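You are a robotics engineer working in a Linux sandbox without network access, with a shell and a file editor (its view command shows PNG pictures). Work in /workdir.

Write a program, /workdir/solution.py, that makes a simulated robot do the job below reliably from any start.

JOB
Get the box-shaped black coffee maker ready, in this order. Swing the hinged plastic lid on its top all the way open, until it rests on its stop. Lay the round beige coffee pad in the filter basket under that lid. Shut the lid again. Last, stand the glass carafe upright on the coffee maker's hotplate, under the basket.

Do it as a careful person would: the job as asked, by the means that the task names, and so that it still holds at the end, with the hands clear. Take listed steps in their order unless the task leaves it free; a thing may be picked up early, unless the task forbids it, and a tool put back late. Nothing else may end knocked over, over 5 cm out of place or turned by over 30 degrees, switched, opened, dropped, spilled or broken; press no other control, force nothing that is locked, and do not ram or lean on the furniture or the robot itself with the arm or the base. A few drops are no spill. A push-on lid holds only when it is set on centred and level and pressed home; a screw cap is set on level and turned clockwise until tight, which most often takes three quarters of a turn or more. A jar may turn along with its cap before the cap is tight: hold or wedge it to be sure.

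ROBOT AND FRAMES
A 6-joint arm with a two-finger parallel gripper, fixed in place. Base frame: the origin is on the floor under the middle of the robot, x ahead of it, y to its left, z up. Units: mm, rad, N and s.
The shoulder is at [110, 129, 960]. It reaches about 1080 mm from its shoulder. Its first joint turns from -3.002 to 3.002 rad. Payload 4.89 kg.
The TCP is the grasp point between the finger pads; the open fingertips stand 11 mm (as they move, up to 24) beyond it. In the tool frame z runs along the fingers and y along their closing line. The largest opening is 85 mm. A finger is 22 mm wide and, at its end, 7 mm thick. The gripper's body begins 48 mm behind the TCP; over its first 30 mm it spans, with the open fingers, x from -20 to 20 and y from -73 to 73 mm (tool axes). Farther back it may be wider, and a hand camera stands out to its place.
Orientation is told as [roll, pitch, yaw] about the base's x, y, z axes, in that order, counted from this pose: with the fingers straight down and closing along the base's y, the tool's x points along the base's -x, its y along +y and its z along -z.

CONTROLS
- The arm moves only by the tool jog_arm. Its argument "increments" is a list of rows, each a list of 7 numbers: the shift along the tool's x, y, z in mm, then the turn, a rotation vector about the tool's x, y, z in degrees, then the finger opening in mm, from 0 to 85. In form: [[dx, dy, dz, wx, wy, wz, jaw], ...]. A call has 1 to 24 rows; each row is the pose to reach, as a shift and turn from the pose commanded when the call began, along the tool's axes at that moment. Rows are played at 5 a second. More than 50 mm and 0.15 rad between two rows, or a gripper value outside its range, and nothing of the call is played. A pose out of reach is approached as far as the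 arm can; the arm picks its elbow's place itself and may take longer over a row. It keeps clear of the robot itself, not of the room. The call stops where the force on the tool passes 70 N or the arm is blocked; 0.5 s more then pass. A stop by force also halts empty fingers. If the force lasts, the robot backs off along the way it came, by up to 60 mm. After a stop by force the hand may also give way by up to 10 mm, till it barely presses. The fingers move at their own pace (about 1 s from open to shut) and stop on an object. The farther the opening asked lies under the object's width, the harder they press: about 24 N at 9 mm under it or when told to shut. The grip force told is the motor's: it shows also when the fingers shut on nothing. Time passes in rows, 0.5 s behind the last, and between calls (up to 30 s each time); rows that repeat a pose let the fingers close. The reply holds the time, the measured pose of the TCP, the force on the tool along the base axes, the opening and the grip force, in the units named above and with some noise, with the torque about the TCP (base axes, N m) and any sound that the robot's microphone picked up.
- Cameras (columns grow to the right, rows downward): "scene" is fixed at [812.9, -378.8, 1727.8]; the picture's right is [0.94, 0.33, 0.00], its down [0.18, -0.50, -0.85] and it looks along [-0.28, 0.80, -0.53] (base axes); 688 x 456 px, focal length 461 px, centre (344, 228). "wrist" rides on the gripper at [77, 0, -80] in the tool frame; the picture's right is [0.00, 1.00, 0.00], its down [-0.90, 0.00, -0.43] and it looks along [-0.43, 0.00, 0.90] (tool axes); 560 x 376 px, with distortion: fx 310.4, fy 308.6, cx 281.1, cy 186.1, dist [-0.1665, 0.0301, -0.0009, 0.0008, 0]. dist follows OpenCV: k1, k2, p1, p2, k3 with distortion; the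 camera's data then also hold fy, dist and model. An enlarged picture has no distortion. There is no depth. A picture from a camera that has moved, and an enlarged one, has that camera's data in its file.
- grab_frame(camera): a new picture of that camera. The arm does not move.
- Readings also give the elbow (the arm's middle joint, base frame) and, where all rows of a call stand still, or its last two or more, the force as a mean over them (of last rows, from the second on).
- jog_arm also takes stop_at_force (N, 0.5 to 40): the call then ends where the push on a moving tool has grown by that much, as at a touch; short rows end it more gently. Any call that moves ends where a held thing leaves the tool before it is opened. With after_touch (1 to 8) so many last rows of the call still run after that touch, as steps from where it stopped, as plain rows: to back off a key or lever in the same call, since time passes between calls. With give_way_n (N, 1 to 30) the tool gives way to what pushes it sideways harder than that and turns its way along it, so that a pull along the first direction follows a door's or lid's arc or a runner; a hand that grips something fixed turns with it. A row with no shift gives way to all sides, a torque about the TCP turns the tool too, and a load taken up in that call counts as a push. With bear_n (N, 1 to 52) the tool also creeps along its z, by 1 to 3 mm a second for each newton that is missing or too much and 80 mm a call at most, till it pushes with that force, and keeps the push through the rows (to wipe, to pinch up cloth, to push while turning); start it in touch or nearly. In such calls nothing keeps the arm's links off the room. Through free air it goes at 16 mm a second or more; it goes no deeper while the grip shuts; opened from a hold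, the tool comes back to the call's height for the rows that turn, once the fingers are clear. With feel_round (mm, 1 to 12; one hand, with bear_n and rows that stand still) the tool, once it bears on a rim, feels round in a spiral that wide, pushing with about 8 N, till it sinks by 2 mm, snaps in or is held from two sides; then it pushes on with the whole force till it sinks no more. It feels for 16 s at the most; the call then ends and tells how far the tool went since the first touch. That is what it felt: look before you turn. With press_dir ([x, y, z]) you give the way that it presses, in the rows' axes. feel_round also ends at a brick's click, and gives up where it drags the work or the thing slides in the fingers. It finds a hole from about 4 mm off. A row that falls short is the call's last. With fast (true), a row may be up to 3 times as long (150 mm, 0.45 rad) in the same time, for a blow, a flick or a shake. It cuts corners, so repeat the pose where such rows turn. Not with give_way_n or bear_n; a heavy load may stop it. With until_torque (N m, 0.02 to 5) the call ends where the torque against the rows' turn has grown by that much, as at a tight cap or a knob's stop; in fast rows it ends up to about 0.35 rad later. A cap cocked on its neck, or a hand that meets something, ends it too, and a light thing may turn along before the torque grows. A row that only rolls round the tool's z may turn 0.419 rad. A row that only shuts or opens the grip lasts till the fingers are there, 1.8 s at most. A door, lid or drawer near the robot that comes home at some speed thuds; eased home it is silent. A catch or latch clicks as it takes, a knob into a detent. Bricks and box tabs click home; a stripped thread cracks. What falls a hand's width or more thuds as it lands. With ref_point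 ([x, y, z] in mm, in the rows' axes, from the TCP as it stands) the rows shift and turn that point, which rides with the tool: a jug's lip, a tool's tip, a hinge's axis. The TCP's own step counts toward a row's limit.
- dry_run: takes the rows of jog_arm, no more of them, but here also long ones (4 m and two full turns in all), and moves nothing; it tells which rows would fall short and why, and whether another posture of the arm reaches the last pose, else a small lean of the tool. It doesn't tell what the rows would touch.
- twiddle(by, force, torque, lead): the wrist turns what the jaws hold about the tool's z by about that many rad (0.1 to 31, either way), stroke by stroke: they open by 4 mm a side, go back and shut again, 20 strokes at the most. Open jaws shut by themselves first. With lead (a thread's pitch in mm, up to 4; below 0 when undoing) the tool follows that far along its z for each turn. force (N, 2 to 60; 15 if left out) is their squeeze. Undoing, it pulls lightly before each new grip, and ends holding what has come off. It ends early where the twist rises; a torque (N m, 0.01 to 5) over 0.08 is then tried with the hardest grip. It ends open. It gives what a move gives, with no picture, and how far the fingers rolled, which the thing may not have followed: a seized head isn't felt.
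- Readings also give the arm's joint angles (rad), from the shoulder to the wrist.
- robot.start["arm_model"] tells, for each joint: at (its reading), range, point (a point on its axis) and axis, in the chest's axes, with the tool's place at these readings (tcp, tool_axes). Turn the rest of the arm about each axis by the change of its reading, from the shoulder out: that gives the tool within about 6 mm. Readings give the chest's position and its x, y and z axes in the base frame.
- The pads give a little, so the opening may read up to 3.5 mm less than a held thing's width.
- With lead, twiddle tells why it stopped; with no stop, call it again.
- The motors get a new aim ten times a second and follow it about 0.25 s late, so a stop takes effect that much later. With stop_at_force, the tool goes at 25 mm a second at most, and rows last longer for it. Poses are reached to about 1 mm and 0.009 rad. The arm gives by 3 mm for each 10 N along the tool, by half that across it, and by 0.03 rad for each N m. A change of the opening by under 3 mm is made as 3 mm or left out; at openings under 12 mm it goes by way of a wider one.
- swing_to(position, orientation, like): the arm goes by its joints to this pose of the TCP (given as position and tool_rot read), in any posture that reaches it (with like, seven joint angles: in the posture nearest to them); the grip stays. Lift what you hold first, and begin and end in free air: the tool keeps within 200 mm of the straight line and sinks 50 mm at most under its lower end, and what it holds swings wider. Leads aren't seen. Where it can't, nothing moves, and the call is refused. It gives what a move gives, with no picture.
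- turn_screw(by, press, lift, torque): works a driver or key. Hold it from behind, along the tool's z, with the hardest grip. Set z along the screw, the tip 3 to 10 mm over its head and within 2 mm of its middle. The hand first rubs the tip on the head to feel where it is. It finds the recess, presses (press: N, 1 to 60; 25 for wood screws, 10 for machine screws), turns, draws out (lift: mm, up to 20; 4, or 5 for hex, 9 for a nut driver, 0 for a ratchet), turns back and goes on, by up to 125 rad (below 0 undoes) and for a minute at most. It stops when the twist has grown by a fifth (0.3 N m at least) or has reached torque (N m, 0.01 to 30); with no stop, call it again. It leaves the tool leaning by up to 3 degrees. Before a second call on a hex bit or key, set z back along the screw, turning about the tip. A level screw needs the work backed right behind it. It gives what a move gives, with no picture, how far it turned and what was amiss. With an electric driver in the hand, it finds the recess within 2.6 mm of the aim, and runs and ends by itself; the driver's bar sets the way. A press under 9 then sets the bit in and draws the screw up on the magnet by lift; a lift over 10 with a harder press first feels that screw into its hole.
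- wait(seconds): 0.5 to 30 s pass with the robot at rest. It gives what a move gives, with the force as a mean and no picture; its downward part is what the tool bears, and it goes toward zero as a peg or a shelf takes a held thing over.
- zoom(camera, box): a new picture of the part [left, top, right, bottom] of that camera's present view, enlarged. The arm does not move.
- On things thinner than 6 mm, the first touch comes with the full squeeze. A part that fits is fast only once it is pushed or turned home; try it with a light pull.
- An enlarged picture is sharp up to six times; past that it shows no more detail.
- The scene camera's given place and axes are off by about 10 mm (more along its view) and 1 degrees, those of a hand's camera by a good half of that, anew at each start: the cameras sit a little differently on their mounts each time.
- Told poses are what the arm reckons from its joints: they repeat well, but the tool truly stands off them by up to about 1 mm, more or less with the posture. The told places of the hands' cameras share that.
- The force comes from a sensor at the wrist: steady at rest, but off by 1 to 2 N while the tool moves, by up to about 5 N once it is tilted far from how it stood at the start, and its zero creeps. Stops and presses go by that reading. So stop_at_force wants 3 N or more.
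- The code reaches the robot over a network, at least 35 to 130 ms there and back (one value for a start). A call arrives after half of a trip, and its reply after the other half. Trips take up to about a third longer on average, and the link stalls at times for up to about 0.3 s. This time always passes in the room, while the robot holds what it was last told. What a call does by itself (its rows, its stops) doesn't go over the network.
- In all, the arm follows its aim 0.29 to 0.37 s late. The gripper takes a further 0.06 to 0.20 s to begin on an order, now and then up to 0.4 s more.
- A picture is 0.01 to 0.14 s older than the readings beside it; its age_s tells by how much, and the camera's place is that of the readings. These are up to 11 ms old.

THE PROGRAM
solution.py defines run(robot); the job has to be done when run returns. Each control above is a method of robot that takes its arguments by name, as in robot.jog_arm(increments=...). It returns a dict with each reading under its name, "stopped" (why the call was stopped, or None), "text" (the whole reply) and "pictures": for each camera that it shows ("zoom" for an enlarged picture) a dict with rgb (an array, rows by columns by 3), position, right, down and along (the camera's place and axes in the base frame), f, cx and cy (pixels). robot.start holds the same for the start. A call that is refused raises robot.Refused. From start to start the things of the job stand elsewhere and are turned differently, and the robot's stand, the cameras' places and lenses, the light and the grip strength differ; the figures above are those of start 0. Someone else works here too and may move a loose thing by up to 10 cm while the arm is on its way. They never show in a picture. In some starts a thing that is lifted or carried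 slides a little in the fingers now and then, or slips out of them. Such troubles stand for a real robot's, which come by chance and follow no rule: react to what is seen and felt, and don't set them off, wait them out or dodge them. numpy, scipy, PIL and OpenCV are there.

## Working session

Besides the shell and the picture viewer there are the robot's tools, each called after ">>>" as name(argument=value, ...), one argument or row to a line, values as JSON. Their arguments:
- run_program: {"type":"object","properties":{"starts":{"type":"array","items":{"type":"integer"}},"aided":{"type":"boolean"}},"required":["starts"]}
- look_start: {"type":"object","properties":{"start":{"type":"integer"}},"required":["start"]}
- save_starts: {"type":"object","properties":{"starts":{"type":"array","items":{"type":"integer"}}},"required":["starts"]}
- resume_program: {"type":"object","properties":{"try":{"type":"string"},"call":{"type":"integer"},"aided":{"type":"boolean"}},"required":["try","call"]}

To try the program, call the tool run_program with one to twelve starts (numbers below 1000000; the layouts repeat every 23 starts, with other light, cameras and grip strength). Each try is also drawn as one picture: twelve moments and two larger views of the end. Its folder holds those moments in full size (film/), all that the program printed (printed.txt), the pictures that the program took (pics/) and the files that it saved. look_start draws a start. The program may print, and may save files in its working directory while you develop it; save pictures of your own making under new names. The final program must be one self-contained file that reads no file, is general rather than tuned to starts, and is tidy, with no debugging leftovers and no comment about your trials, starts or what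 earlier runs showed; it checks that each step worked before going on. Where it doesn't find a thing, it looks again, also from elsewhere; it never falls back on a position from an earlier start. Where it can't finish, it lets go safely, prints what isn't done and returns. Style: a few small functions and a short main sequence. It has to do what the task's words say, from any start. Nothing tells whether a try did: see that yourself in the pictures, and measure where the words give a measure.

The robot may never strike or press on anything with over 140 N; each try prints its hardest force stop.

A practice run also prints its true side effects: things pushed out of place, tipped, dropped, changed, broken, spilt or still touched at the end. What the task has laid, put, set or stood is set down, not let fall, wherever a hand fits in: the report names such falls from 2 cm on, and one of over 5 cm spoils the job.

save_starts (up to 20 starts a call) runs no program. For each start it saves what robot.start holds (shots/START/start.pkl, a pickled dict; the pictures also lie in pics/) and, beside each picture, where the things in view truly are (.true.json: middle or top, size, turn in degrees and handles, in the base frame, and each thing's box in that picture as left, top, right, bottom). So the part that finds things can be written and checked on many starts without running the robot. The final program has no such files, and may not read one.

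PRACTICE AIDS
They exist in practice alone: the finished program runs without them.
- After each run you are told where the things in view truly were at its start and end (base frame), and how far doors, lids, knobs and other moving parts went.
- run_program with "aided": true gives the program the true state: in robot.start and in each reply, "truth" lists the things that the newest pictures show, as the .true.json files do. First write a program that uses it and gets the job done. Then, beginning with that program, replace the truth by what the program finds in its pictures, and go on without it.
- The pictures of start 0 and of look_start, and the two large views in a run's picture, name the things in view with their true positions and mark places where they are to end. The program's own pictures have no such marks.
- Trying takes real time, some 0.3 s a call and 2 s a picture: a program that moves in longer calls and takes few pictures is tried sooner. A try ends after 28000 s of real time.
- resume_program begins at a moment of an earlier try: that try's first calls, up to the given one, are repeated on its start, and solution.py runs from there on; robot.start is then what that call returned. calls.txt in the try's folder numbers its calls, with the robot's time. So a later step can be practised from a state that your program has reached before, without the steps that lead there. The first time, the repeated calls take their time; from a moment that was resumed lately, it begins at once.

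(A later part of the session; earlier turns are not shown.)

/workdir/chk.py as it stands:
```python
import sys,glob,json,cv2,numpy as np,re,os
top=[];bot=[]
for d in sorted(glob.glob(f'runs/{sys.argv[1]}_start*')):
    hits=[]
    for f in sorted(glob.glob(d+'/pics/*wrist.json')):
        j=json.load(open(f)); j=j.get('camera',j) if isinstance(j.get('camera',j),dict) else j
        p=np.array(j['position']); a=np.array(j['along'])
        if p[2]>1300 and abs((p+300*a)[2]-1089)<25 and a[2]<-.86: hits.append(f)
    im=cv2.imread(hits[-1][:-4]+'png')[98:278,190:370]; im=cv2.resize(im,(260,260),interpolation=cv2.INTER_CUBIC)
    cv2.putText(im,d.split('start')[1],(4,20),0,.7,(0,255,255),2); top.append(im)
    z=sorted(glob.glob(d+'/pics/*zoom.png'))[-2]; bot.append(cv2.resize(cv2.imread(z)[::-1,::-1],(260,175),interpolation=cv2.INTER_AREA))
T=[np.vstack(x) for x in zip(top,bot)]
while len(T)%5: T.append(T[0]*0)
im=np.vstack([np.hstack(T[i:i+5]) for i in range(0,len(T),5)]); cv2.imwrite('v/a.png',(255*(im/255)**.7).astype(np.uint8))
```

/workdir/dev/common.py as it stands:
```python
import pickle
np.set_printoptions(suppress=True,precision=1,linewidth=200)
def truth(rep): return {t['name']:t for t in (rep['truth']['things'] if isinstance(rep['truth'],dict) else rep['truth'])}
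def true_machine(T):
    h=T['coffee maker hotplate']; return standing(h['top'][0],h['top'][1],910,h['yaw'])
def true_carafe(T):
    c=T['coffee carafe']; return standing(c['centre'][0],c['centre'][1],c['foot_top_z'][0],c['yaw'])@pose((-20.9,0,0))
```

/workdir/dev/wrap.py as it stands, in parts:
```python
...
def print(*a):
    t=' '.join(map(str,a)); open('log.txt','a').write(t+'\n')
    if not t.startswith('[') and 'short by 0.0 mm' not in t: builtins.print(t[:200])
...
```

View /workdir/runs/027_start116/film.png

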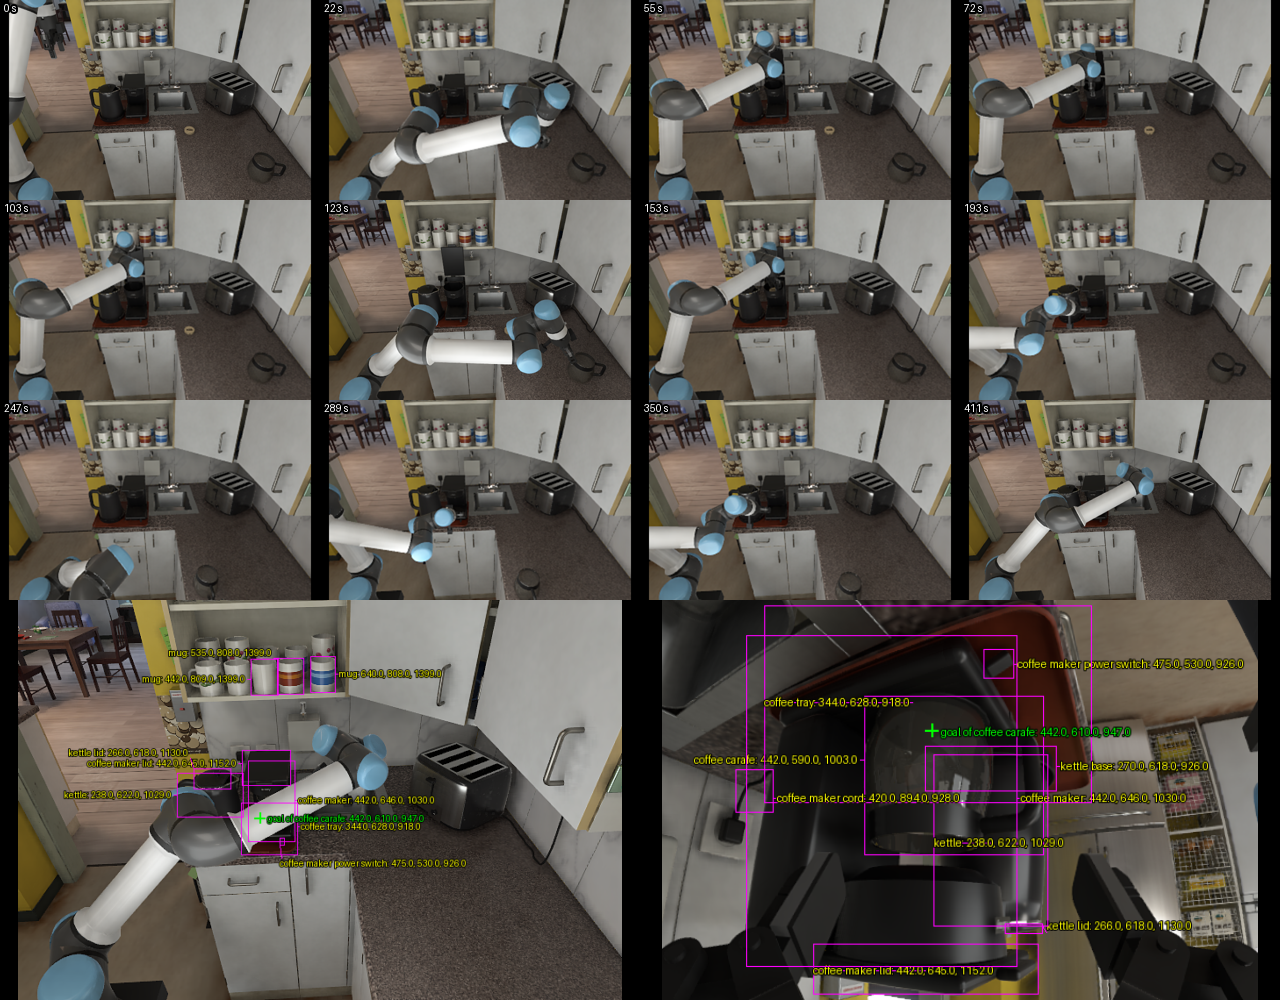

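>>> run_program(
  starts=[230,232,233,234,235,236,237,238,239,240,241,247],
)

```text
start 230: the program ran to its end; ended at 248 s after 133 calls; force stops 0; side effects: none; picture: runs/029_start230/film.png
truly, at the start (base frame, mm): coffee maker lid middle [392.0, 668.0, 1152.0], turned to -0.0 degrees (shut 0.0, open 88.0); coffee pad middle [711.0, 399.0, 918.0], turned -24.0 degrees; coffee carafe middle [914.0, 310.0, 966.0], turned -160.0 degrees; coffee maker hotplate top [392.0, 632.0, 948.0], turned 0.0 degrees; kettle lid middle [219.0, 627.0, 1130.0], turned to -0.0 degrees (shut 0.0, open 82.0)
truly, at the end (base frame, mm): coffee maker lid middle [391.0, 638.0, 1152.0], turned to -0.0 degrees (shut 0.0, open 88.0); coffee carafe middle [392.0, 581.0, 1003.0], turned -88.0 degrees; coffee maker hotplate top [391.0, 603.0, 947.0], turned 0.0 degrees; coffee maker power switch middle [427.0, 524.0, 926.0], turned to -0.0 degrees (shut 0.0, open 50.0); coffee maker middle [391.0, 640.0, 1030.0], turned 0.0 degrees; coffee tray middle [295.0, 644.0, 918.0], turned 0.0 degrees; kettle lid middle [219.0, 625.0, 1130.0], turned to -0.0 degrees (shut 0.0, open 82.0); kettle middle [191.0, 630.0, 1029.0], turned 171.0 degrees; kettle base middle [222.0, 625.0, 926.0], turned 171.0 degrees; coffee maker cord middle [368.0, 889.0, 936.0]
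truly, parts that move: coffee maker lid turns from 0 (shut) to 88 (open) degrees: -0 at the start, -0 to 88 on the way, -0 at the end; kettle lid turns from 0 (shut) to 82 (open) degrees: -0 at the start, -0 to -0 on the way, -0 at the end; coffee maker power switch turns from 0 (shut) to 50 (open) degrees: -0 at the start, -0 to -0 on the way, -0 at the end; toaster browning dial turns from 0 (shut) to 250 (open) degrees: 100 at the start, 100 to 100 on the way, 100 at the end; crockery cupboard cutlery drawer slides from 0 (shut) to 440 (open) mm: 0 at the start, 0 to 0 on the way, 0 at the end; tea cupboard teaspoon drawer slides from 0 (shut) to 400 (open) mm: 0 at the start, 0 to 0 on the way, 0 at the end; toaster cancel button slides from 0 (shut) to 2 (open) mm: -0 at the start, -0 to -0 on the way, -0 at the end; kettle switch turns from 0 (shut) to 14 (open) degrees: 0 at the start, 0 to 0 on the way, 0 at the end
The coffee maker is ready.

start 232: the program ran to its end; ended at 263 s after 131 calls; force stops 0; side effects: none; picture: runs/029_start232/film.png
truly, at the start (base frame, mm): coffee maker lid middle [668.0, -392.0, 1152.0], turned to -0.0 degrees (shut 0.0, open 88.0); coffee pad middle [407.0, -731.0, 918.0], turned 97.0 degrees; coffee carafe middle [94.0, -1016.0, 966.0], turned 91.0 degrees; coffee maker hotplate top [632.0, -392.0, 948.0], turned -90.0 degrees
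truly, at the end (base frame, mm): coffee maker lid middle [647.0, -393.0, 1152.0], turned to -0.0 degrees (shut 0.0, open 88.0); coffee carafe middle [591.0, -393.0, 1003.0], turned 180.0 degrees; coffee maker hotplate top [611.0, -392.0, 947.0], turned -91.0 degrees; coffee maker power switch middle [532.0, -426.0, 926.0], turned to -0.0 degrees (shut 0.0, open 50.0); coffee maker middle [648.0, -393.0, 1030.0], turned -91.0 degrees; kettle lid middle [616.0, -217.0, 1130.0], turned to -0.0 degrees (shut 0.0, open 82.0); coffee tray middle [630.0, -294.0, 918.0], turned -92.0 degrees; kettle middle [622.0, -189.0, 1029.0], turned 81.0 degrees; kettle base middle [617.0, -220.0, 926.0], turned 81.0 degrees; mug middle [808.0, -591.0, 1399.0], turned -22.0 degrees; mug middle [808.0, -486.0, 1399.0], turned -22.0 degrees; mug middle [810.0, -392.0, 1399.0], turned 20.0 degrees
truly, parts that move: coffee maker lid turns from 0 (shut) to 88 (open) degrees: -0 at the start, -0 to 88 on the way, -0 at the end; toaster browning dial turns from 0 (shut) to 250 (open) degrees: 100 at the start, 100 to 100 on the way, 100 at the end; coffee maker power switch turns from 0 (shut) to 50 (open) degrees: -0 at the start, -0 to -0 on the way, -0 at the end; kettle lid turns from 0 (shut) to 82 (open) degrees: -0 at the start, -0 to -0 on the way, -0 at the end; tea cupboard teaspoon drawer slides from 0 (shut) to 400 (open) mm: 0 at the start, 0 to 0 on the way, 0 at the end; hand soap dispenser pump slides from 0 (shut) to 15 (open) mm: -0 at the start, -0 to -0 on the way, -0 at the end; toaster cancel button slides from 0 (shut) to 2 (open) mm: -0 at the start, -0 to -0 on the way, -0 at the end; toaster lever slides from 0 (shut) to 76 (open) mm: -0 at the start, -0 to -0 on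 the way, -0 at the end
The coffee maker is ready.

start 233: the program ran to its end; ended at 313 s after 174 calls; force stops 0; side effects: none; picture: runs/029_start233/film.png
truly, at the start (base frame, mm): coffee maker lid middle [784.0, 160.0, 1152.0], turned to -0.0 degrees (shut 0.0, open 88.0); coffee pad middle [924.0, -331.0, 918.0], turned -51.0 degrees; coffee carafe middle [649.0, -674.0, 966.0], turned 16.0 degrees; coffee maker hotplate top [760.0, 135.0, 948.0], turned -45.0 degrees
truly, at the end (base frame, mm): coffee maker lid middle [771.0, 146.0, 1152.0], turned to -0.0 degrees (shut 0.0, open 88.0); coffee carafe middle [733.0, 107.0, 1003.0], turned -135.0 degrees; coffee maker hotplate top [746.0, 121.0, 947.0], turned -46.0 degrees; coffee maker power switch middle [714.0, 41.0, 926.0], turned to -0.0 degrees (shut 0.0, open 50.0); coffee maker middle [772.0, 147.0, 1030.0], turned -46.0 degrees; coffee tray middle [690.0, 203.0, 918.0], turned -46.0 degrees; kettle lid middle [624.0, 247.0, 1130.0], turned to -0.0 degrees (shut 0.0, open 82.0); kettle middle [608.0, 270.0, 1029.0], turned 125.0 degrees; kettle base middle [626.0, 244.0, 926.0], turned 125.0 degrees; mug middle [950.0, 193.0, 1399.0], turned 23.0 degrees; mug middle [1024.0, 119.0, 1399.0], turned 23.0 degrees; mug middle [886.0, 261.0, 1399.0], turned 65.0 degrees; coffee maker cord middle [931.0, 338.0, 927.0]; mug middle [826.0, 318.0, 1399.0], turned 55.0 degrees
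truly, parts that move: coffee maker lid turns from 0 (shut) to 88 (open) degrees: -0 at the start, -0 to 88 on the way, -0 at the end; coffee maker power switch turns from 0 (shut) to 50 (open) degrees: -0 at the start, -0 to -0 on the way, -0 at the end; kettle lid turns from 0 (shut) to 82 (open) degrees: -0 at the start, -0 to -0 on the way, -0 at the end; tea cupboard teaspoon drawer slides from 0 (shut) to 400 (open) mm: 0 at the start, 0 to 0 on the way, 0 at the end; hand soap dispenser pump slides from 0 (shut) to 15 (open) mm: -0 at the start, -0 to -0 on the way, -0 at the end; toaster browning dial turns from 0 (shut) to 250 (open) degrees: 100 at the start, 100 to 100 on the way, 100 at the end; crockery cupboard cutlery drawer slides from 0 (shut) to 440 (open) mm: 0 at the start, 0 to 0 on the way, 0 at the end; kettle switch turns from 0 (shut) to 14 (open) degrees: 0 at the start, 0 to 0 on the way, 0 at the end
open_lid: the arm fell short
The coffee maker is ready.

start 234: the program ran to its end; ended at 246 s after 128 calls; force stops 0; side effects: none; picture: runs/029_start234/film.png
truly, at the start (base frame, mm): coffee maker lid middle [492.0, 568.0, 1152.0], turned to -0.0 degrees (shut 0.0, open 88.0); coffee pad middle [872.0, 330.0, 918.0], turned -61.0 degrees; coffee carafe middle [1029.0, 155.0, 966.0], turned -107.0 degrees; coffee maker hotplate top [492.0, 532.0, 948.0], turned 0.0 degrees
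truly, at the end (base frame, mm): coffee maker lid middle [492.0, 548.0, 1152.0], turned to -0.0 degrees (shut 0.0, open 88.0); coffee carafe middle [493.0, 492.0, 1003.0], turned -90.0 degrees; coffee maker hotplate top [492.0, 513.0, 947.0], turned -1.0 degrees; coffee maker power switch middle [525.0, 433.0, 926.0], turned to -0.0 degrees (shut 0.0, open 50.0); coffee maker middle [492.0, 550.0, 1030.0], turned -1.0 degrees; coffee tray middle [394.0, 531.0, 918.0], turned -2.0 degrees; kettle lid middle [317.0, 516.0, 1130.0], turned to -0.0 degrees (shut 0.0, open 82.0); kettle middle [289.0, 521.0, 1029.0], turned 170.0 degrees; kettle base middle [320.0, 516.0, 926.0], turned 170.0 degrees; mug middle [585.0, 708.0, 1399.0], turned 68.0 degrees; mug middle [690.0, 708.0, 1399.0], turned 68.0 degrees; mug middle [492.0, 711.0, 1399.0], turned 109.0 degrees; coffee maker cord middle [470.0, 797.0, 927.0]; mug middle [409.0, 709.0, 1399.0], turned 100.0 degrees
truly, parts that move: coffee maker lid turns from 0 (shut) to 88 (open) degrees: -0 at the start, -0 to 88 on the way, -0 at the end; coffee maker power switch turns from 0 (shut) to 50 (open) degrees: -0 at the start, -0 to -0 on the way, -0 at the end; toaster browning dial turns from 0 (shut) to 250 (open) degrees: 100 at the start, 100 to 100 on the way, 100 at the end; kettle lid turns from 0 (shut) to 82 (open) degrees: -0 at the start, -0 to -0 on the way, -0 at the end; tea cupboard teaspoon drawer slides from 0 (shut) to 400 (open) mm: 0 at the start, 0 to 0 on the way, 0 at the end; hand soap dispenser pump slides from 0 (shut) to 15 (open) mm: -0 at the start, -0 to -0 on the way, -0 at the end; toaster cancel button slides from 0 (shut) to 2 (open) mm: -0 at the start, -0 to -0 on the way, -0 at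 the end; toaster lever slides from 0 (shut) to 76 (open) mm: -0 at the start, -0 to -0 on the way, -0 at the end
The coffee maker is ready.

start 235: the program ran to its end; ended at 253 s after 129 calls; force stops 0; side effects: none; picture: runs/029_start235/film.png
truly, at the start (base frame, mm): coffee maker lid middle [784.0, 160.0, 1152.0], turned to -0.0 degrees (shut 0.0, open 88.0); coffee pad middle [815.0, -240.0, 918.0], turned 0.0 degrees; coffee carafe middle [557.0, -810.0, 966.0], turned 84.0 degrees; coffee maker hotplate top [760.0, 135.0, 948.0], turned -45.0 degrees
truly, at the end (base frame, mm): coffee maker lid middle [772.0, 147.0, 1152.0], turned to -0.0 degrees (shut 0.0, open 88.0); coffee carafe middle [734.0, 107.0, 1003.0], turned -136.0 degrees; coffee maker hotplate top [747.0, 122.0, 947.0], turned -46.0 degrees; coffee maker power switch middle [715.0, 42.0, 926.0], turned to -0.0 degrees (shut 0.0, open 50.0); coffee maker middle [773.0, 148.0, 1030.0], turned -46.0 degrees; kettle lid middle [624.0, 248.0, 1130.0], turned to -0.0 degrees (shut 0.0, open 82.0); coffee tray middle [690.0, 204.0, 918.0], turned -46.0 degrees; kettle middle [609.0, 271.0, 1029.0], turned 125.0 degrees; kettle base middle [627.0, 245.0, 926.0], turned 125.0 degrees; mug middle [950.0, 193.0, 1399.0], turned 23.0 degrees; mug middle [1025.0, 119.0, 1399.0], turned 23.0 degrees; mug middle [885.0, 259.0, 1399.0], turned 65.0 degrees; coffee maker cord middle [931.0, 339.0, 927.0]; mug middle [826.0, 318.0, 1399.0], turned 55.0 degrees
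truly, parts that move: coffee maker lid turns from 0 (shut) to 88 (open) degrees: -0 at the start, -0 to 88 on the way, -0 at the end; coffee maker power switch turns from 0 (shut) to 50 (open) degrees: -0 at the start, -0 to -0 on the way, -0 at the end; kettle lid turns from 0 (shut) to 82 (open) degrees: -0 at the start, -0 to -0 on the way, -0 at the end; tea cupboard teaspoon drawer slides from 0 (shut) to 400 (open) mm: 0 at the start, 0 to 0 on the way, 0 at the end; hand soap dispenser pump slides from 0 (shut) to 15 (open) mm: -0 at the start, -0 to -0 on the way, -0 at the end; toaster browning dial turns from 0 (shut) to 250 (open) degrees: 100 at the start, 100 to 100 on the way, 100 at the end; toaster cancel button slides from 0 (shut) to 2 (open) mm: -0 at the start, -0 to -0 on the way, -0 at the end; kettle switch turns from 0 (shut) to 14 (open) degrees: 0 at the start, 0 to 0 on the way, 0 at the end
The coffee maker is ready.

start 236: the program ran to its end; ended at 296 s after 159 calls; force stops 0; side effects: none; picture: runs/029_start236/film.png
truly, at the start (base frame, mm): coffee maker lid middle [492.0, 568.0, 1152.0], turned to -0.0 degrees (shut 0.0, open 88.0); coffee pad middle [824.0, 89.0, 918.0], turned 0.0 degrees; coffee carafe middle [1023.0, 162.0, 966.0], turned 30.0 degrees; coffee maker hotplate top [492.0, 532.0, 948.0], turned 0.0 degrees
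truly, at the end (base frame, mm): coffee maker lid middle [492.0, 548.0, 1152.0], turned to -0.0 degrees (shut 0.0, open 88.0); coffee carafe middle [492.0, 496.0, 1003.0], turned -91.0 degrees; coffee maker hotplate top [491.0, 512.0, 947.0], turned -1.0 degrees; coffee maker power switch middle [525.0, 433.0, 926.0], turned to -0.0 degrees (shut 0.0, open 50.0); coffee maker middle [492.0, 549.0, 1030.0], turned -1.0 degrees; kettle lid middle [316.0, 516.0, 1130.0], turned to -0.0 degrees (shut 0.0, open 82.0); coffee tray middle [393.0, 531.0, 918.0], turned -2.0 degrees; kettle middle [289.0, 522.0, 1029.0], turned 170.0 degrees; kettle base middle [320.0, 516.0, 926.0], turned 170.0 degrees; mug middle [585.0, 708.0, 1399.0], turned 68.0 degrees; mug middle [690.0, 708.0, 1399.0], turned 68.0 degrees; mug middle [492.0, 709.0, 1399.0], turned 110.0 degrees; coffee maker cord middle [470.0, 796.0, 927.0]; mug middle [409.0, 709.0, 1399.0], turned 100.0 degrees
truly, parts that move: coffee maker lid turns from 0 (shut) to 88 (open) degrees: -0 at the start, -0 to 88 on the way, -0 at the end; coffee maker power switch turns from 0 (shut) to 50 (open) degrees: -0 at the start, -0 to -0 on the way, -0 at the end; toaster browning dial turns from 0 (shut) to 250 (open) degrees: 100 at the start, 100 to 100 on the way, 100 at the end; crockery cupboard cutlery drawer slides from 0 (shut) to 440 (open) mm: 0 at the start, 0 to 0 on the way, 0 at the end; kettle lid turns from 0 (shut) to 82 (open) degrees: -0 at the start, -0 to -0 on the way, -0 at the end; tea cupboard teaspoon drawer slides from 0 (shut) to 400 (open) mm: 0 at the start, 0 to 0 on the way, 0 at the end; hand soap dispenser pump slides from 0 (shut) to 15 (open) mm: -0 at the start, -0 to -0 on the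 way, -0 at the end; kettle switch turns from 0 (shut) to 14 (open) degrees: 0 at the start, 0 to 0 on the way, 0 at the end
The coffee maker is ready.

start 237: the program ran to its end; ended at 291 s after 157 calls; force stops 0; side effects: none; picture: runs/029_start237/film.png
truly, at the start (base frame, mm): coffee maker lid middle [392.0, 618.0, 1152.0], turned to -0.0 degrees (shut 0.0, open 88.0); coffee pad middle [715.0, 285.0, 918.0], turned -148.0 degrees; coffee carafe middle [857.0, 63.0, 966.0], turned -85.0 degrees; coffee maker hotplate top [392.0, 582.0, 948.0], turned 0.0 degrees
truly, at the end (base frame, mm): coffee maker lid middle [393.0, 602.0, 1152.0], turned to -0.0 degrees (shut 0.0, open 88.0); coffee carafe middle [394.0, 546.0, 1003.0], turned -91.0 degrees; coffee maker power switch middle [427.0, 488.0, 926.0], turned to -0.0 degrees (shut 0.0, open 50.0); coffee maker middle [393.0, 604.0, 1030.0], turned 0.0 degrees; coffee tray middle [294.0, 584.0, 918.0], turned -1.0 degrees; kettle lid middle [217.0, 568.0, 1130.0], turned to -0.0 degrees (shut 0.0, open 82.0); kettle middle [190.0, 573.0, 1029.0], turned 171.0 degrees; kettle base middle [221.0, 568.0, 926.0], turned 171.0 degrees; mug middle [485.0, 758.0, 1399.0], turned 68.0 degrees; mug middle [590.0, 758.0, 1399.0], turned 68.0 degrees; mug middle [392.0, 763.0, 1399.0], turned 109.0 degrees; kettle switch middle [181.0, 672.0, 953.0], turned to 0.0 degrees (shut 0.0, open 14.0); coffee maker cord middle [368.0, 850.0, 926.0]; mug middle [309.0, 759.0, 1399.0], turned 100.0 degrees; hand sink hot tap middle [587.0, 910.0, 954.0], turned to 0.0 degrees (shut 0.0, open 120.0); hand soap dispenser pump middle [515.0, 931.0, 1223.0], slid to -0.0 (shut 0.0, open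 15.0)
truly, parts that move: coffee maker lid turns from 0 (shut) to 88 (open) degrees: -0 at the start, -0 to 87.8 on the way, -0 at the end; coffee maker power switch turns from 0 (shut) to 50 (open) degrees: -0 at the start, -0 to -0 on the way, -0 at the end; toaster browning dial turns from 0 (shut) to 250 (open) degrees: 100 at the start, 100 to 100 on the way, 100 at the end; kettle lid turns from 0 (shut) to 82 (open) degrees: -0 at the start, -0 to -0 on the way, -0 at the end; tea cupboard teaspoon drawer slides from 0 (shut) to 400 (open) mm: 0 at the start, 0 to 0 on the way, 0 at the end; hand soap dispenser pump slides from 0 (shut) to 15 (open) mm: -0 at the start, -0 to -0 on the way, -0 at the end; crockery cupboard cutlery drawer slides from 0 (shut) to 440 (open) mm: 0 at the start, 0 to 0 on the way, 0 at the end; hand sink hot tap turns from 0 (shut) to 120 (open) degrees: 0 at the start, 0 to 0 on the way, 0 at the end
The coffee maker is ready.

start 238: the program ran to its end; ended at 286 s after 157 calls; force stops 0; side effects: none; picture: runs/029_start238/film.png
truly, at the start (base frame, mm): coffee maker lid middle [392.0, 668.0, 1152.0], turned to -0.0 degrees (shut 0.0, open 88.0); coffee pad middle [916.0, 373.0, 918.0], turned -54.0 degrees; coffee carafe middle [936.0, 84.0, 966.0], turned -112.0 degrees; coffee maker hotplate top [392.0, 632.0, 948.0], turned 0.0 degrees
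truly, at the end (base frame, mm): coffee maker lid middle [393.0, 651.0, 1152.0], turned to -0.0 degrees (shut 0.0, open 88.0); coffee carafe middle [394.0, 593.0, 1003.0], turned -90.0 degrees; coffee maker hotplate top [393.0, 616.0, 947.0], turned 0.0 degrees; coffee maker power switch middle [427.0, 537.0, 926.0], turned to -0.0 degrees (shut 0.0, open 50.0); coffee maker middle [393.0, 653.0, 1030.0], turned 0.0 degrees; kettle lid middle [217.0, 617.0, 1130.0], turned to -0.0 degrees (shut 0.0, open 82.0); coffee tray middle [294.0, 633.0, 918.0], turned -1.0 degrees; kettle middle [190.0, 622.0, 1029.0], turned 171.0 degrees; mug middle [590.0, 808.0, 1399.0], turned 68.0 degrees; kettle base middle [221.0, 617.0, 926.0], turned 171.0 degrees; mug middle [485.0, 808.0, 1399.0], turned 68.0 degrees; mug middle [392.0, 812.0, 1399.0], turned 109.0 degrees
truly, parts that move: coffee maker lid turns from 0 (shut) to 88 (open) degrees: -0 at the start, -0 to 87.9 on the way, -0 at the end; coffee maker power switch turns from 0 (shut) to 50 (open) degrees: -0 at the start, -0 to -0 on the way, -0 at the end; toaster browning dial turns from 0 (shut) to 250 (open) degrees: 100 at the start, 100 to 100 on the way, 100 at the end; kettle lid turns from 0 (shut) to 82 (open) degrees: -0 at the start, -0 to -0 on the way, -0 at the end; tea cupboard teaspoon drawer slides from 0 (shut) to 400 (open) mm: 0 at the start, 0 to 0 on the way, 0 at the end; hand soap dispenser pump slides from 0 (shut) to 15 (open) mm: -0 at the start, -0 to -0 on the way, -0 at the end; toaster cancel button slides from 0 (shut) to 2 (open) mm: -0 at the start, -0 to -0 on the way, -0 at the end; toaster lever slides from 0 (shut) to 76 (open) mm: -0 at the start, -0 to -0 on the way, -0 at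 the end
lay_pad: the arm was stopped on its way
The coffee maker is ready.

start 239: the program ran to its end; ended at 288 s after 157 calls; force stops 0; side effects: none; picture: runs/029_start239/film.png
truly, at the start (base frame, mm): coffee maker lid middle [714.0, 89.0, 1152.0], turned to -0.0 degrees (shut 0.0, open 88.0); coffee pad middle [639.0, -440.0, 918.0], turned -110.0 degrees; coffee carafe middle [775.0, -365.0, 966.0], turned 119.0 degrees; coffee maker hotplate top [689.0, 64.0, 948.0], turned -45.0 degrees; kettle lid middle [563.0, 183.0, 1130.0], turned to -0.0 degrees (shut 0.0, open 82.0)
truly, at the end (base frame, mm): coffee maker lid middle [700.0, 75.0, 1152.0], turned to -0.0 degrees (shut 0.0, open 88.0); coffee carafe middle [660.0, 34.0, 1003.0], turned -135.0 degrees; coffee maker hotplate top [674.0, 50.0, 947.0], turned -46.0 degrees; coffee maker power switch middle [643.0, -30.0, 926.0], turned to -0.0 degrees (shut 0.0, open 50.0); coffee maker middle [701.0, 76.0, 1030.0], turned -46.0 degrees; coffee tray middle [618.0, 132.0, 918.0], turned -46.0 degrees; kettle lid middle [553.0, 177.0, 1130.0], turned to -0.0 degrees (shut 0.0, open 82.0); kettle middle [537.0, 200.0, 1029.0], turned 127.0 degrees; kettle base middle [556.0, 175.0, 926.0], turned 126.0 degrees; mug middle [880.0, 123.0, 1399.0], turned 23.0 degrees; mug middle [954.0, 48.0, 1399.0], turned 23.0 degrees; mug middle [814.0, 189.0, 1399.0], turned 65.0 degrees; coffee maker cord middle [859.0, 267.0, 927.0]; mug middle [756.0, 248.0, 1399.0], turned 55.0 degrees; tea cupboard teaspoon drawer middle [664.0, 191.0, 768.0], slid to 0.0 (shut 0.0, open 400.0)
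truly, parts that move: coffee maker lid turns from 0 (shut) to 88 (open) degrees: -0 at the start, -0 to 88 on the way, -0 at the end; kettle lid turns from 0 (shut) to 82 (open) degrees: -0 at the start, -0 to -0 on the way, -0 at the end; coffee maker power switch turns from 0 (shut) to 50 (open) degrees: -0 at the start, -0 to -0 on the way, -0 at the end; tea cupboard teaspoon drawer slides from 0 (shut) to 400 (open) mm: 0 at the start, 0 to 0 on the way, 0 at the end; hand soap dispenser pump slides from 0 (shut) to 15 (open) mm: -0 at the start, -0 to -0 on the way, -0 at the end; crockery cupboard cutlery drawer slides from 0 (shut) to 440 (open) mm: 0 at the start, 0 to 0 on the way, 0 at the end; kettle switch turns from 0 (shut) to 14 (open) degrees: 0 at the start, 0 to 0 on the way, 0 at the end; toaster browning dial turns from 0 (shut) to 250 (open) degrees: 100 at the start, 100 to 100 on the way, 100 at the end
The coffee maker is ready.

start 240: the program ran to its end; ended at 246 s after 129 calls; force stops 0; side effects: none; picture: runs/029_start240/film.png
truly, at the start (base frame, mm): coffee maker lid middle [442.0, 618.0, 1152.0], turned to -0.0 degrees (shut 0.0, open 88.0); coffee pad middle [802.0, 229.0, 918.0], turned -48.0 degrees; coffee carafe middle [973.0, 14.0, 966.0], turned -128.0 degrees; coffee maker hotplate top [442.0, 582.0, 948.0], turned 0.0 degrees; mug middle [257.0, 745.0, 1399.0], turned 180.0 degrees; kettle lid middle [269.0, 577.0, 1130.0], turned to -0.0 degrees (shut 0.0, open 82.0)
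truly, at the end (base frame, mm): coffee maker lid middle [443.0, 596.0, 1152.0], turned to -0.0 degrees (shut 0.0, open 88.0); coffee carafe middle [442.0, 541.0, 1003.0], turned -91.0 degrees; coffee maker hotplate top [442.0, 560.0, 947.0], turned -1.0 degrees; coffee maker power switch middle [476.0, 481.0, 926.0], turned to -0.0 degrees (shut 0.0, open 50.0); coffee maker middle [443.0, 597.0, 1030.0], turned -1.0 degrees; kettle lid middle [267.0, 567.0, 1130.0], turned to -0.0 degrees (shut 0.0, open 82.0); coffee tray middle [344.0, 578.0, 918.0], turned -1.0 degrees; kettle middle [239.0, 572.0, 1029.0], turned 172.0 degrees; kettle base middle [270.0, 567.0, 926.0], turned 172.0 degrees; mug middle [640.0, 758.0, 1399.0], turned 68.0 degrees; mug middle [535.0, 758.0, 1399.0], turned 68.0 degrees; mug middle [442.0, 759.0, 1399.0], turned 110.0 degrees
truly, parts that move: coffee maker lid turns from 0 (shut) to 88 (open) degrees: -0 at the start, -0 to 88 on the way, -0 at the end; kettle lid turns from 0 (shut) to 82 (open) degrees: -0 at the start, -0 to -0 on the way, -0 at the end; coffee maker power switch turns from 0 (shut) to 50 (open) degrees: -0 at the start, -0 to -0 on the way, -0 at the end; toaster browning dial turns from 0 (shut) to 250 (open) degrees: 100 at the start, 100 to 100 on the way, 100 at the end; tea cupboard teaspoon drawer slides from 0 (shut) to 400 (open) mm: 0 at the start, 0 to 0 on the way, 0 at the end; crockery cupboard cutlery drawer slides from 0 (shut) to 440 (open) mm: 0 at the start, 0 to 0 on the way, 0 at the end; hand soap dispenser pump slides from 0 (shut) to 15 (open) mm: -0 at the start, -0 to -0 on the way, -0 at the end
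The coffee maker is ready.

start 241: the program ran to its end; ended at 270 s after 146 calls; force stops 0; side effects: none; picture: runs/029_start241/film.png
truly, at the start (base frame, mm): coffee maker lid middle [442.0, 568.0, 1152.0], turned to -0.0 degrees (shut 0.0, open 88.0); coffee pad middle [842.0, 286.0, 918.0], turned -11.0 degrees; coffee carafe middle [917.0, -67.0, 966.0], turned 160.0 degrees; coffee maker hotplate top [442.0, 532.0, 948.0], turned 0.0 degrees; mug middle [257.0, 695.0, 1399.0], turned 180.0 degrees; kettle lid middle [269.0, 527.0, 1130.0], turned to -0.0 degrees (shut 0.0, open 82.0); mug middle [359.0, 709.0, 1399.0], turned 100.0 degrees; mug middle [442.0, 709.0, 1399.0], turned 110.0 degrees
truly, at the end (base frame, mm): coffee maker lid middle [442.0, 544.0, 1152.0], turned to -0.0 degrees (shut 0.0, open 88.0); coffee carafe middle [442.0, 485.0, 1003.0], turned -91.0 degrees; coffee maker hotplate top [442.0, 508.0, 947.0], turned -1.0 degrees; coffee maker power switch middle [475.0, 429.0, 926.0], turned to -0.0 degrees (shut 0.0, open 50.0); coffee maker middle [442.0, 545.0, 1030.0], turned -1.0 degrees; coffee tray middle [343.0, 527.0, 918.0], turned -2.0 degrees; kettle lid middle [266.0, 516.0, 1130.0], turned to -0.0 degrees (shut 0.0, open 82.0); kettle middle [238.0, 521.0, 1029.0], turned 172.0 degrees; kettle base middle [269.0, 516.0, 926.0], turned 172.0 degrees; mug middle [535.0, 708.0, 1399.0], turned 68.0 degrees; mug middle [640.0, 708.0, 1399.0], turned 68.0 degrees; mug middle [442.0, 709.0, 1399.0], turned 110.0 degrees; coffee maker cord middle [421.0, 793.0, 928.0]; mug middle [359.0, 709.0, 1399.0], turned 100.0 degrees
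truly, parts that move: coffee maker lid turns from 0 (shut) to 88 (open) degrees: -0 at the start, -0 to 88 on the way, -0 at the end; kettle lid turns from 0 (shut) to 82 (open) degrees: -0 at the start, -0 to -0 on the way, -0 at the end; coffee maker power switch turns from 0 (shut) to 50 (open) degrees: -0 at the start, -0 to -0 on the way, -0 at the end; toaster browning dial turns from 0 (shut) to 250 (open) degrees: 100 at the start, 100 to 100 on the way, 100 at the end; tea cupboard teaspoon drawer slides from 0 (shut) to 400 (open) mm: 0 at the start, 0 to 0 on the way, 0 at the end; hand soap dispenser pump slides from 0 (shut) to 15 (open) mm: -0 at the start, -0 to -0 on the way, -0 at the end; toaster cancel button slides from 0 (shut) to 2 (open) mm: -0 at the start, -0 to -0 on the way, -0 at the end; toaster lever slides from 0 (shut) to 76 (open) mm: -0 at the start, -0 to -0 on the way, -0 at the end
The coffee maker is ready.

start 247: the program ran to its end; ended at 264 s after 134 calls; force stops 0; side effects: none; picture: runs/029_start247/film.png
truly, at the start (base frame, mm): coffee maker lid middle [608.0, 125.0, 1152.0], turned to -0.0 degrees (shut 0.0, open 88.0); coffee pad middle [780.0, -488.0, 918.0], turned -126.0 degrees; coffee carafe middle [670.0, -675.0, 966.0], turned 118.0 degrees; coffee maker hotplate top [583.0, 100.0, 948.0], turned -45.0 degrees
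truly, at the end (base frame, mm): coffee maker lid middle [596.0, 111.0, 1152.0], turned to -0.0 degrees (shut 0.0, open 88.0); coffee carafe middle [556.0, 71.0, 1003.0], turned -136.0 degrees; coffee maker hotplate top [571.0, 86.0, 947.0], turned -46.0 degrees; coffee maker power switch middle [539.0, 6.0, 926.0], turned to -0.0 degrees (shut 0.0, open 50.0); coffee maker middle [597.0, 112.0, 1030.0], turned -46.0 degrees; coffee tray middle [514.0, 169.0, 918.0], turned -46.0 degrees; kettle lid middle [448.0, 212.0, 1130.0], turned to -0.0 degrees (shut 0.0, open 82.0); mug middle [848.0, 84.0, 1399.0], turned 23.0 degrees; mug middle [773.0, 158.0, 1399.0], turned 23.0 degrees; kettle middle [432.0, 235.0, 1029.0], turned 125.0 degrees; kettle base middle [451.0, 209.0, 926.0], turned 125.0 degrees; mug middle [708.0, 224.0, 1399.0], turned 65.0 degrees; coffee maker cord middle [755.0, 304.0, 927.0]; mug middle [650.0, 283.0, 1399.0], turned 55.0 degrees
truly, parts that move: coffee maker lid turns from 0 (shut) to 88 (open) degrees: -0 at the start, -0 to 88 on the way, -0 at the end; kettle lid turns from 0 (shut) to 82 (open) degrees: -0 at the start, -0 to -0 on the way, -0 at the end; coffee maker power switch turns from 0 (shut) to 50 (open) degrees: -0 at the start, -0 to -0 on the way, -0 at the end; toaster browning dial turns from 0 (shut) to 250 (open) degrees: 100 at the start, 100 to 100 on the way, 100 at the end; toaster cancel button slides from 0 (shut) to 2 (open) mm: -0 at the start, -0 to -0 on the way, -0 at the end; tea cupboard teaspoon drawer slides from 0 (shut) to 400 (open) mm: 0 at the start, 0 to 0 on the way, 0 at the end; hand soap dispenser pump slides from 0 (shut) to 15 (open) mm: -0 at the start, -0 to -0 on the way, -0 at the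 end; toaster lever slides from 0 (shut) to 76 (open) mm: -0 at the start, -0 to -0 on the way, -0 at the end
The coffee maker is ready.
```

>>> run_program(
  starts=[252],
)

```text
start 252: the program ran to its end; ended at 365 s after 203 calls; force stops 0; side effects: none; picture: runs/030_start252/film.png
truly, at the start (base frame, mm): coffee maker lid middle [537.0, 407.0, 1152.0], turned to -0.0 degrees (shut 0.0, open 88.0); coffee pad middle [726.0, -283.0, 918.0], turned -31.0 degrees; coffee carafe middle [522.0, -345.0, 966.0], turned -72.0 degrees; coffee maker hotplate top [512.0, 382.0, 948.0], turned -45.0 degrees; mug middle [703.0, 441.0, 1399.0], turned 23.0 degrees; mug middle [637.0, 507.0, 1399.0], turned 65.0 degrees
truly, at the end (base frame, mm): coffee maker lid middle [523.0, 393.0, 1152.0], turned to -0.0 degrees (shut 0.0, open 88.0); coffee carafe middle [482.0, 355.0, 1003.0], turned -135.0 degrees; coffee maker hotplate top [498.0, 368.0, 947.0], turned -45.0 degrees; coffee maker power switch middle [467.0, 288.0, 926.0], turned to -0.0 degrees (shut 0.0, open 50.0); coffee maker middle [524.0, 394.0, 1030.0], turned -45.0 degrees; coffee tray middle [441.0, 449.0, 918.0], turned -46.0 degrees; kettle lid middle [378.0, 496.0, 1130.0], turned to -0.0 degrees (shut 0.0, open 82.0); mug middle [777.0, 367.0, 1399.0], turned 23.0 degrees; mug middle [703.0, 441.0, 1399.0], turned 23.0 degrees; kettle middle [361.0, 519.0, 1029.0], turned 128.0 degrees; kettle base middle [380.0, 494.0, 926.0], turned 128.0 degrees; mug middle [637.0, 507.0, 1399.0], turned 65.0 degrees; coffee maker cord middle [682.0, 586.0, 927.0]; mug middle [579.0, 566.0, 1399.0], turned 55.0 degrees
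truly, parts that move: coffee maker lid turns from 0 (shut) to 88 (open) degrees: -0 at the start, -0 to 87.9 on the way, -0 at the end; coffee maker power switch turns from 0 (shut) to 50 (open) degrees: -0 at the start, -0 to -0 on the way, -0 at the end; toaster browning dial turns from 0 (shut) to 250 (open) degrees: 100 at the start, 100 to 100 on the way, 100 at the end; toaster cancel button slides from 0 (shut) to 2 (open) mm: -0 at the start, -0 to -0 on the way, -0 at the end; crockery cupboard cutlery drawer slides from 0 (shut) to 440 (open) mm: 0 at the start, 0 to 0 on the way, 0 at the end; kettle lid turns from 0 (shut) to 82 (open) degrees: -0 at the start, -0 to -0 on the way, -0 at the end; tea cupboard teaspoon drawer slides from 0 (shut) to 400 (open) mm: 0 at the start, 0 to 0 on the way, 0 at the end; hand soap dispenser pump slides from 0 (shut) to 15 (open) mm: -0 at the start, -0 to -0 on the way, -0 at the end
lay_pad: the arm was stopped on its way
stand_carafe: the carafe stood off centre
The coffee maker is ready.
```

```bash
cd /workdir && python3 chk.py '0[23][90]_start2[3-5]*' 2>/dev/null; sed -i "s/f'runs\/{sys.argv\[1\]}_start\*'/sys.argv[1]/" chk.py && python3 chk.py 'runs/0[23][90]_start2[3-5][0-9]' && python3 - <<'E'
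import cv2,re
im=cv2.imread('v/a.png'); cv2.imwrite('v/a.png',cv2.resize(im,None,fx=.75,fy=.75,interpolation=cv2.INTER_AREA))
for d in ('029_start238','030_start252','029_start233','027_start108','027_start116'):
    L=[l.split() for l in open(f'runs/{d}/calls.txt') if l[0].isdigit()]; s=''.join(l[3][0] for l in L)
    print(d,'set_jaw call, jogs after:',[(m.start()+9,len(m.group(1))) for m in re.finditer(r'gjgjgjgjj(j+)',s)])
    if '233' in d: print([(l[0],l[1],l[3][0]) for l in L[22:42]])
E
```

```text
029_start238 set_jaw call, jogs after: [(75, 4), (104, 6), (145, 7)]
030_start252 set_jaw call, jogs after: [(76, 4), (104, 6), (144, 6), (163, 7), (185, 7)]
029_start233 set_jaw call, jogs after: [(83, 6), (101, 7), (143, 6), (161, 8)]
[('23', '45.2', 'j'), ('24', '48.0', 'j'), ('25', '51.7', 'j'), ('26', '56.4', 'j'), ('27', '57.5', 'j'), ('28', '62.4', 'j'), ('29', '64.6', 'j'), ('30', '68.1', 'j'), ('31', '70.2', 'j'), ('32', '72.9', 'j'), ('33', '75.1', 'j'), ('34', '76.2', 'j'), ('35', '78.1', 'j'), ('36', '81.2', 'j'), ('37', '86.8', 'j'), ('38', '88.3', 'j'), ('39', '88.4', 'g'), ('40', '88.5', 'z'), ('41', '91.5', 'j'), ('42', '91.6', 'g')]
027_start108 set_jaw call, jogs after: [(77, 6), (98, 6), (116, 6), (157, 9), (197, 7)]
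027_start116 set_jaw call, jogs after: [(80, 6), (121, 6), (139, 9), (174, 9), (209, 8)]
```

View /workdir/v/a.png

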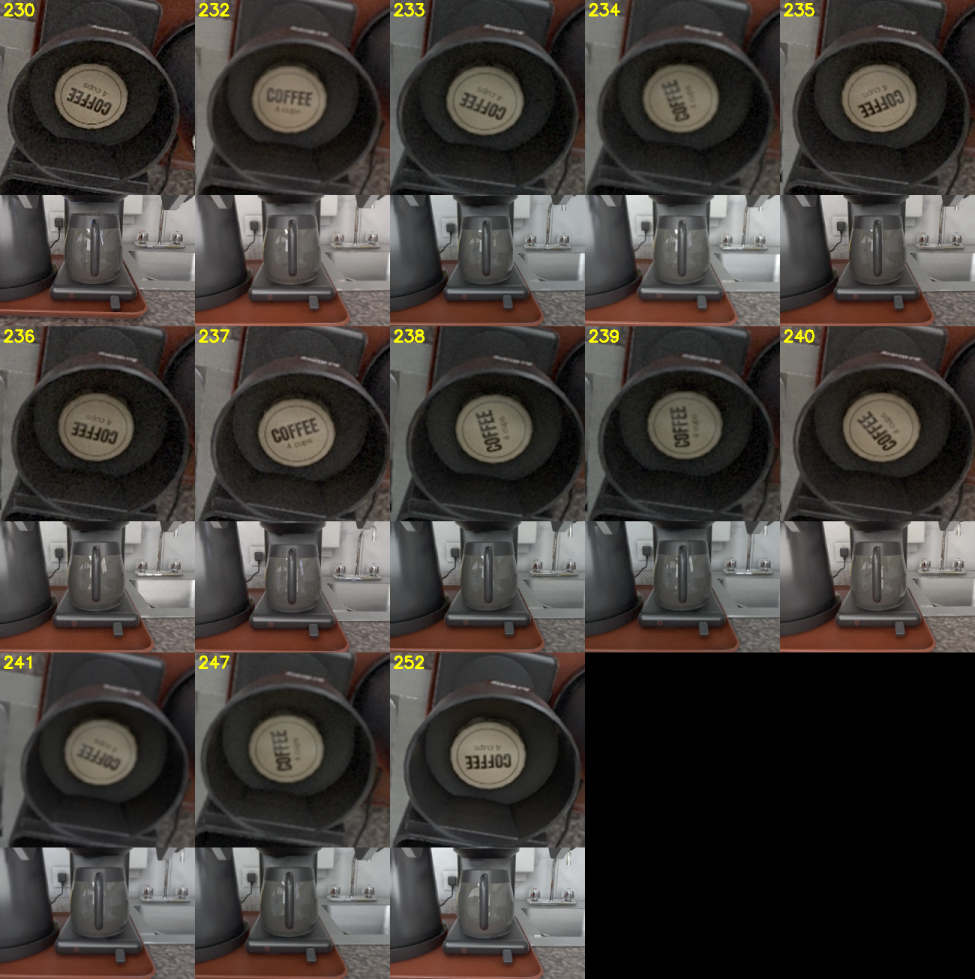

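```bash
cd /workdir && cmp solution.py final_v1.py && echo same && wc -l solution.py && ls && ls -d */0[2-3]*start* 2>/dev/null | tail -40
```

```text
same
1133 solution.py
__pycache__
a.txt
b.txt
ba.npy
ba.py
cal.pkl
chk.py
dev
final_v1.py
geo.py
load.py
mk.sh
mock.py
mont.py
pics
runs
shots
show.py
solution.py
src
src_bak1
start0
stress.py
sub.py
t.py
t2.py
v
why.py
runs/024_start2
runs/024_start22
runs/024_start3
runs/025_start50
runs/025_start51
runs/025_start52
runs/025_start53
runs/025_start54
runs/025_start55
runs/025_start56
runs/025_start57
runs/026_start47
runs/026_start60
runs/026_start66
runs/027_start104
runs/027_start105
runs/027_start106
runs/027_start107
runs/027_start108
runs/027_start110
runs/027_start111
runs/027_start112
runs/027_start113
runs/027_start116
runs/028_start107
runs/028_start108
runs/028_start116
runs/029_start230
runs/029_start232
runs/029_start233
runs/029_start234
runs/029_start235
runs/029_start236
runs/029_start237
runs/029_start238
runs/029_start239
runs/029_start240
runs/029_start241
runs/029_start247
runs/030_start252
```

```bash
cd /workdir && for r in 029_start238 030_start252 029_start233 027_start108 027_start116 027_start107; do echo "== $r"; cat runs/$r/printed.txt; done; echo; sed -n 70,82p runs/029_start238/calls.txt | cut -c1-220; echo; sed -n 72,82p runs/030_start252/calls.txt | cut -c1-220; echo; sed -n 28,38p runs/029_start233/calls.txt | cut -c1-220; ls runs/029_start238; ls runs/028_start107; cat mk.sh
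```

```text
== 029_start238
lay_pad: the arm was stopped on its way
The coffee maker is ready.
== 030_start252
lay_pad: the arm was stopped on its way
stand_carafe: the carafe stood off centre
The coffee maker is ready.
== 029_start233
open_lid: the arm fell short
The coffee maker is ready.
== 027_start108
stand_carafe: the carafe was held up on its way
The coffee maker is ready.
== 027_start116
stand_carafe: the carafe was held up on its way
stand_carafe: the carafe was held up on its way
The coffee maker is ready.
== 027_start107
stand_carafe: the carafe stood off centre
The coffee maker is ready.

70 132.2 s jog_arm
71 132.3 s grab_frame
72 134.2 s jog_arm
73 134.2 s grab_frame
74 135.8 s jog_arm
75 137.8 s jog_arm
76 140.0 s jog_arm
77 142.3 s jog_arm
78 145.5 s jog_arm
79 150.5 s jog_arm
80 150.5 s grab_frame
81 150.6 s zoom
82 153.6 s jog_arm

72 133.4 s grab_frame
73 135.2 s jog_arm
74 135.2 s grab_frame
75 137.0 s jog_arm
76 139.6 s jog_arm
77 142.6 s jog_arm
78 144.4 s jog_arm
79 147.6 s jog_arm
80 152.8 s jog_arm
81 152.9 s grab_frame
82 153.0 s zoom

28 62.4 s jog_arm
29 64.6 s jog_arm
30 68.1 s jog_arm
31 70.2 s jog_arm
32 72.9 s jog_arm
33 75.1 s jog_arm
34 76.2 s jog_arm
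35 78.1 s jog_arm
36 81.2 s jog_arm
37 86.8 s jog_arm
38 88.3 s jog_arm
calls.txt
film
film.png
pics
printed.txt
solution.py
calls.txt
film
film.png
log.pkl
log.txt
pics
printed.txt
solution.py
#!/bin/sh
cd /workdir
for f in src/*.py; do cat $f; echo; echo; done | python3 -c "
import re,sys
print(re.sub(r'\n{4,}','\n\n\n',sys.stdin.read()).rstrip())" > solution.py
[ $# -gt 0 ] && cat dev/common.py dev/wrap.py "$@" >> solution.py
python3 -m py_compile solution.py
```

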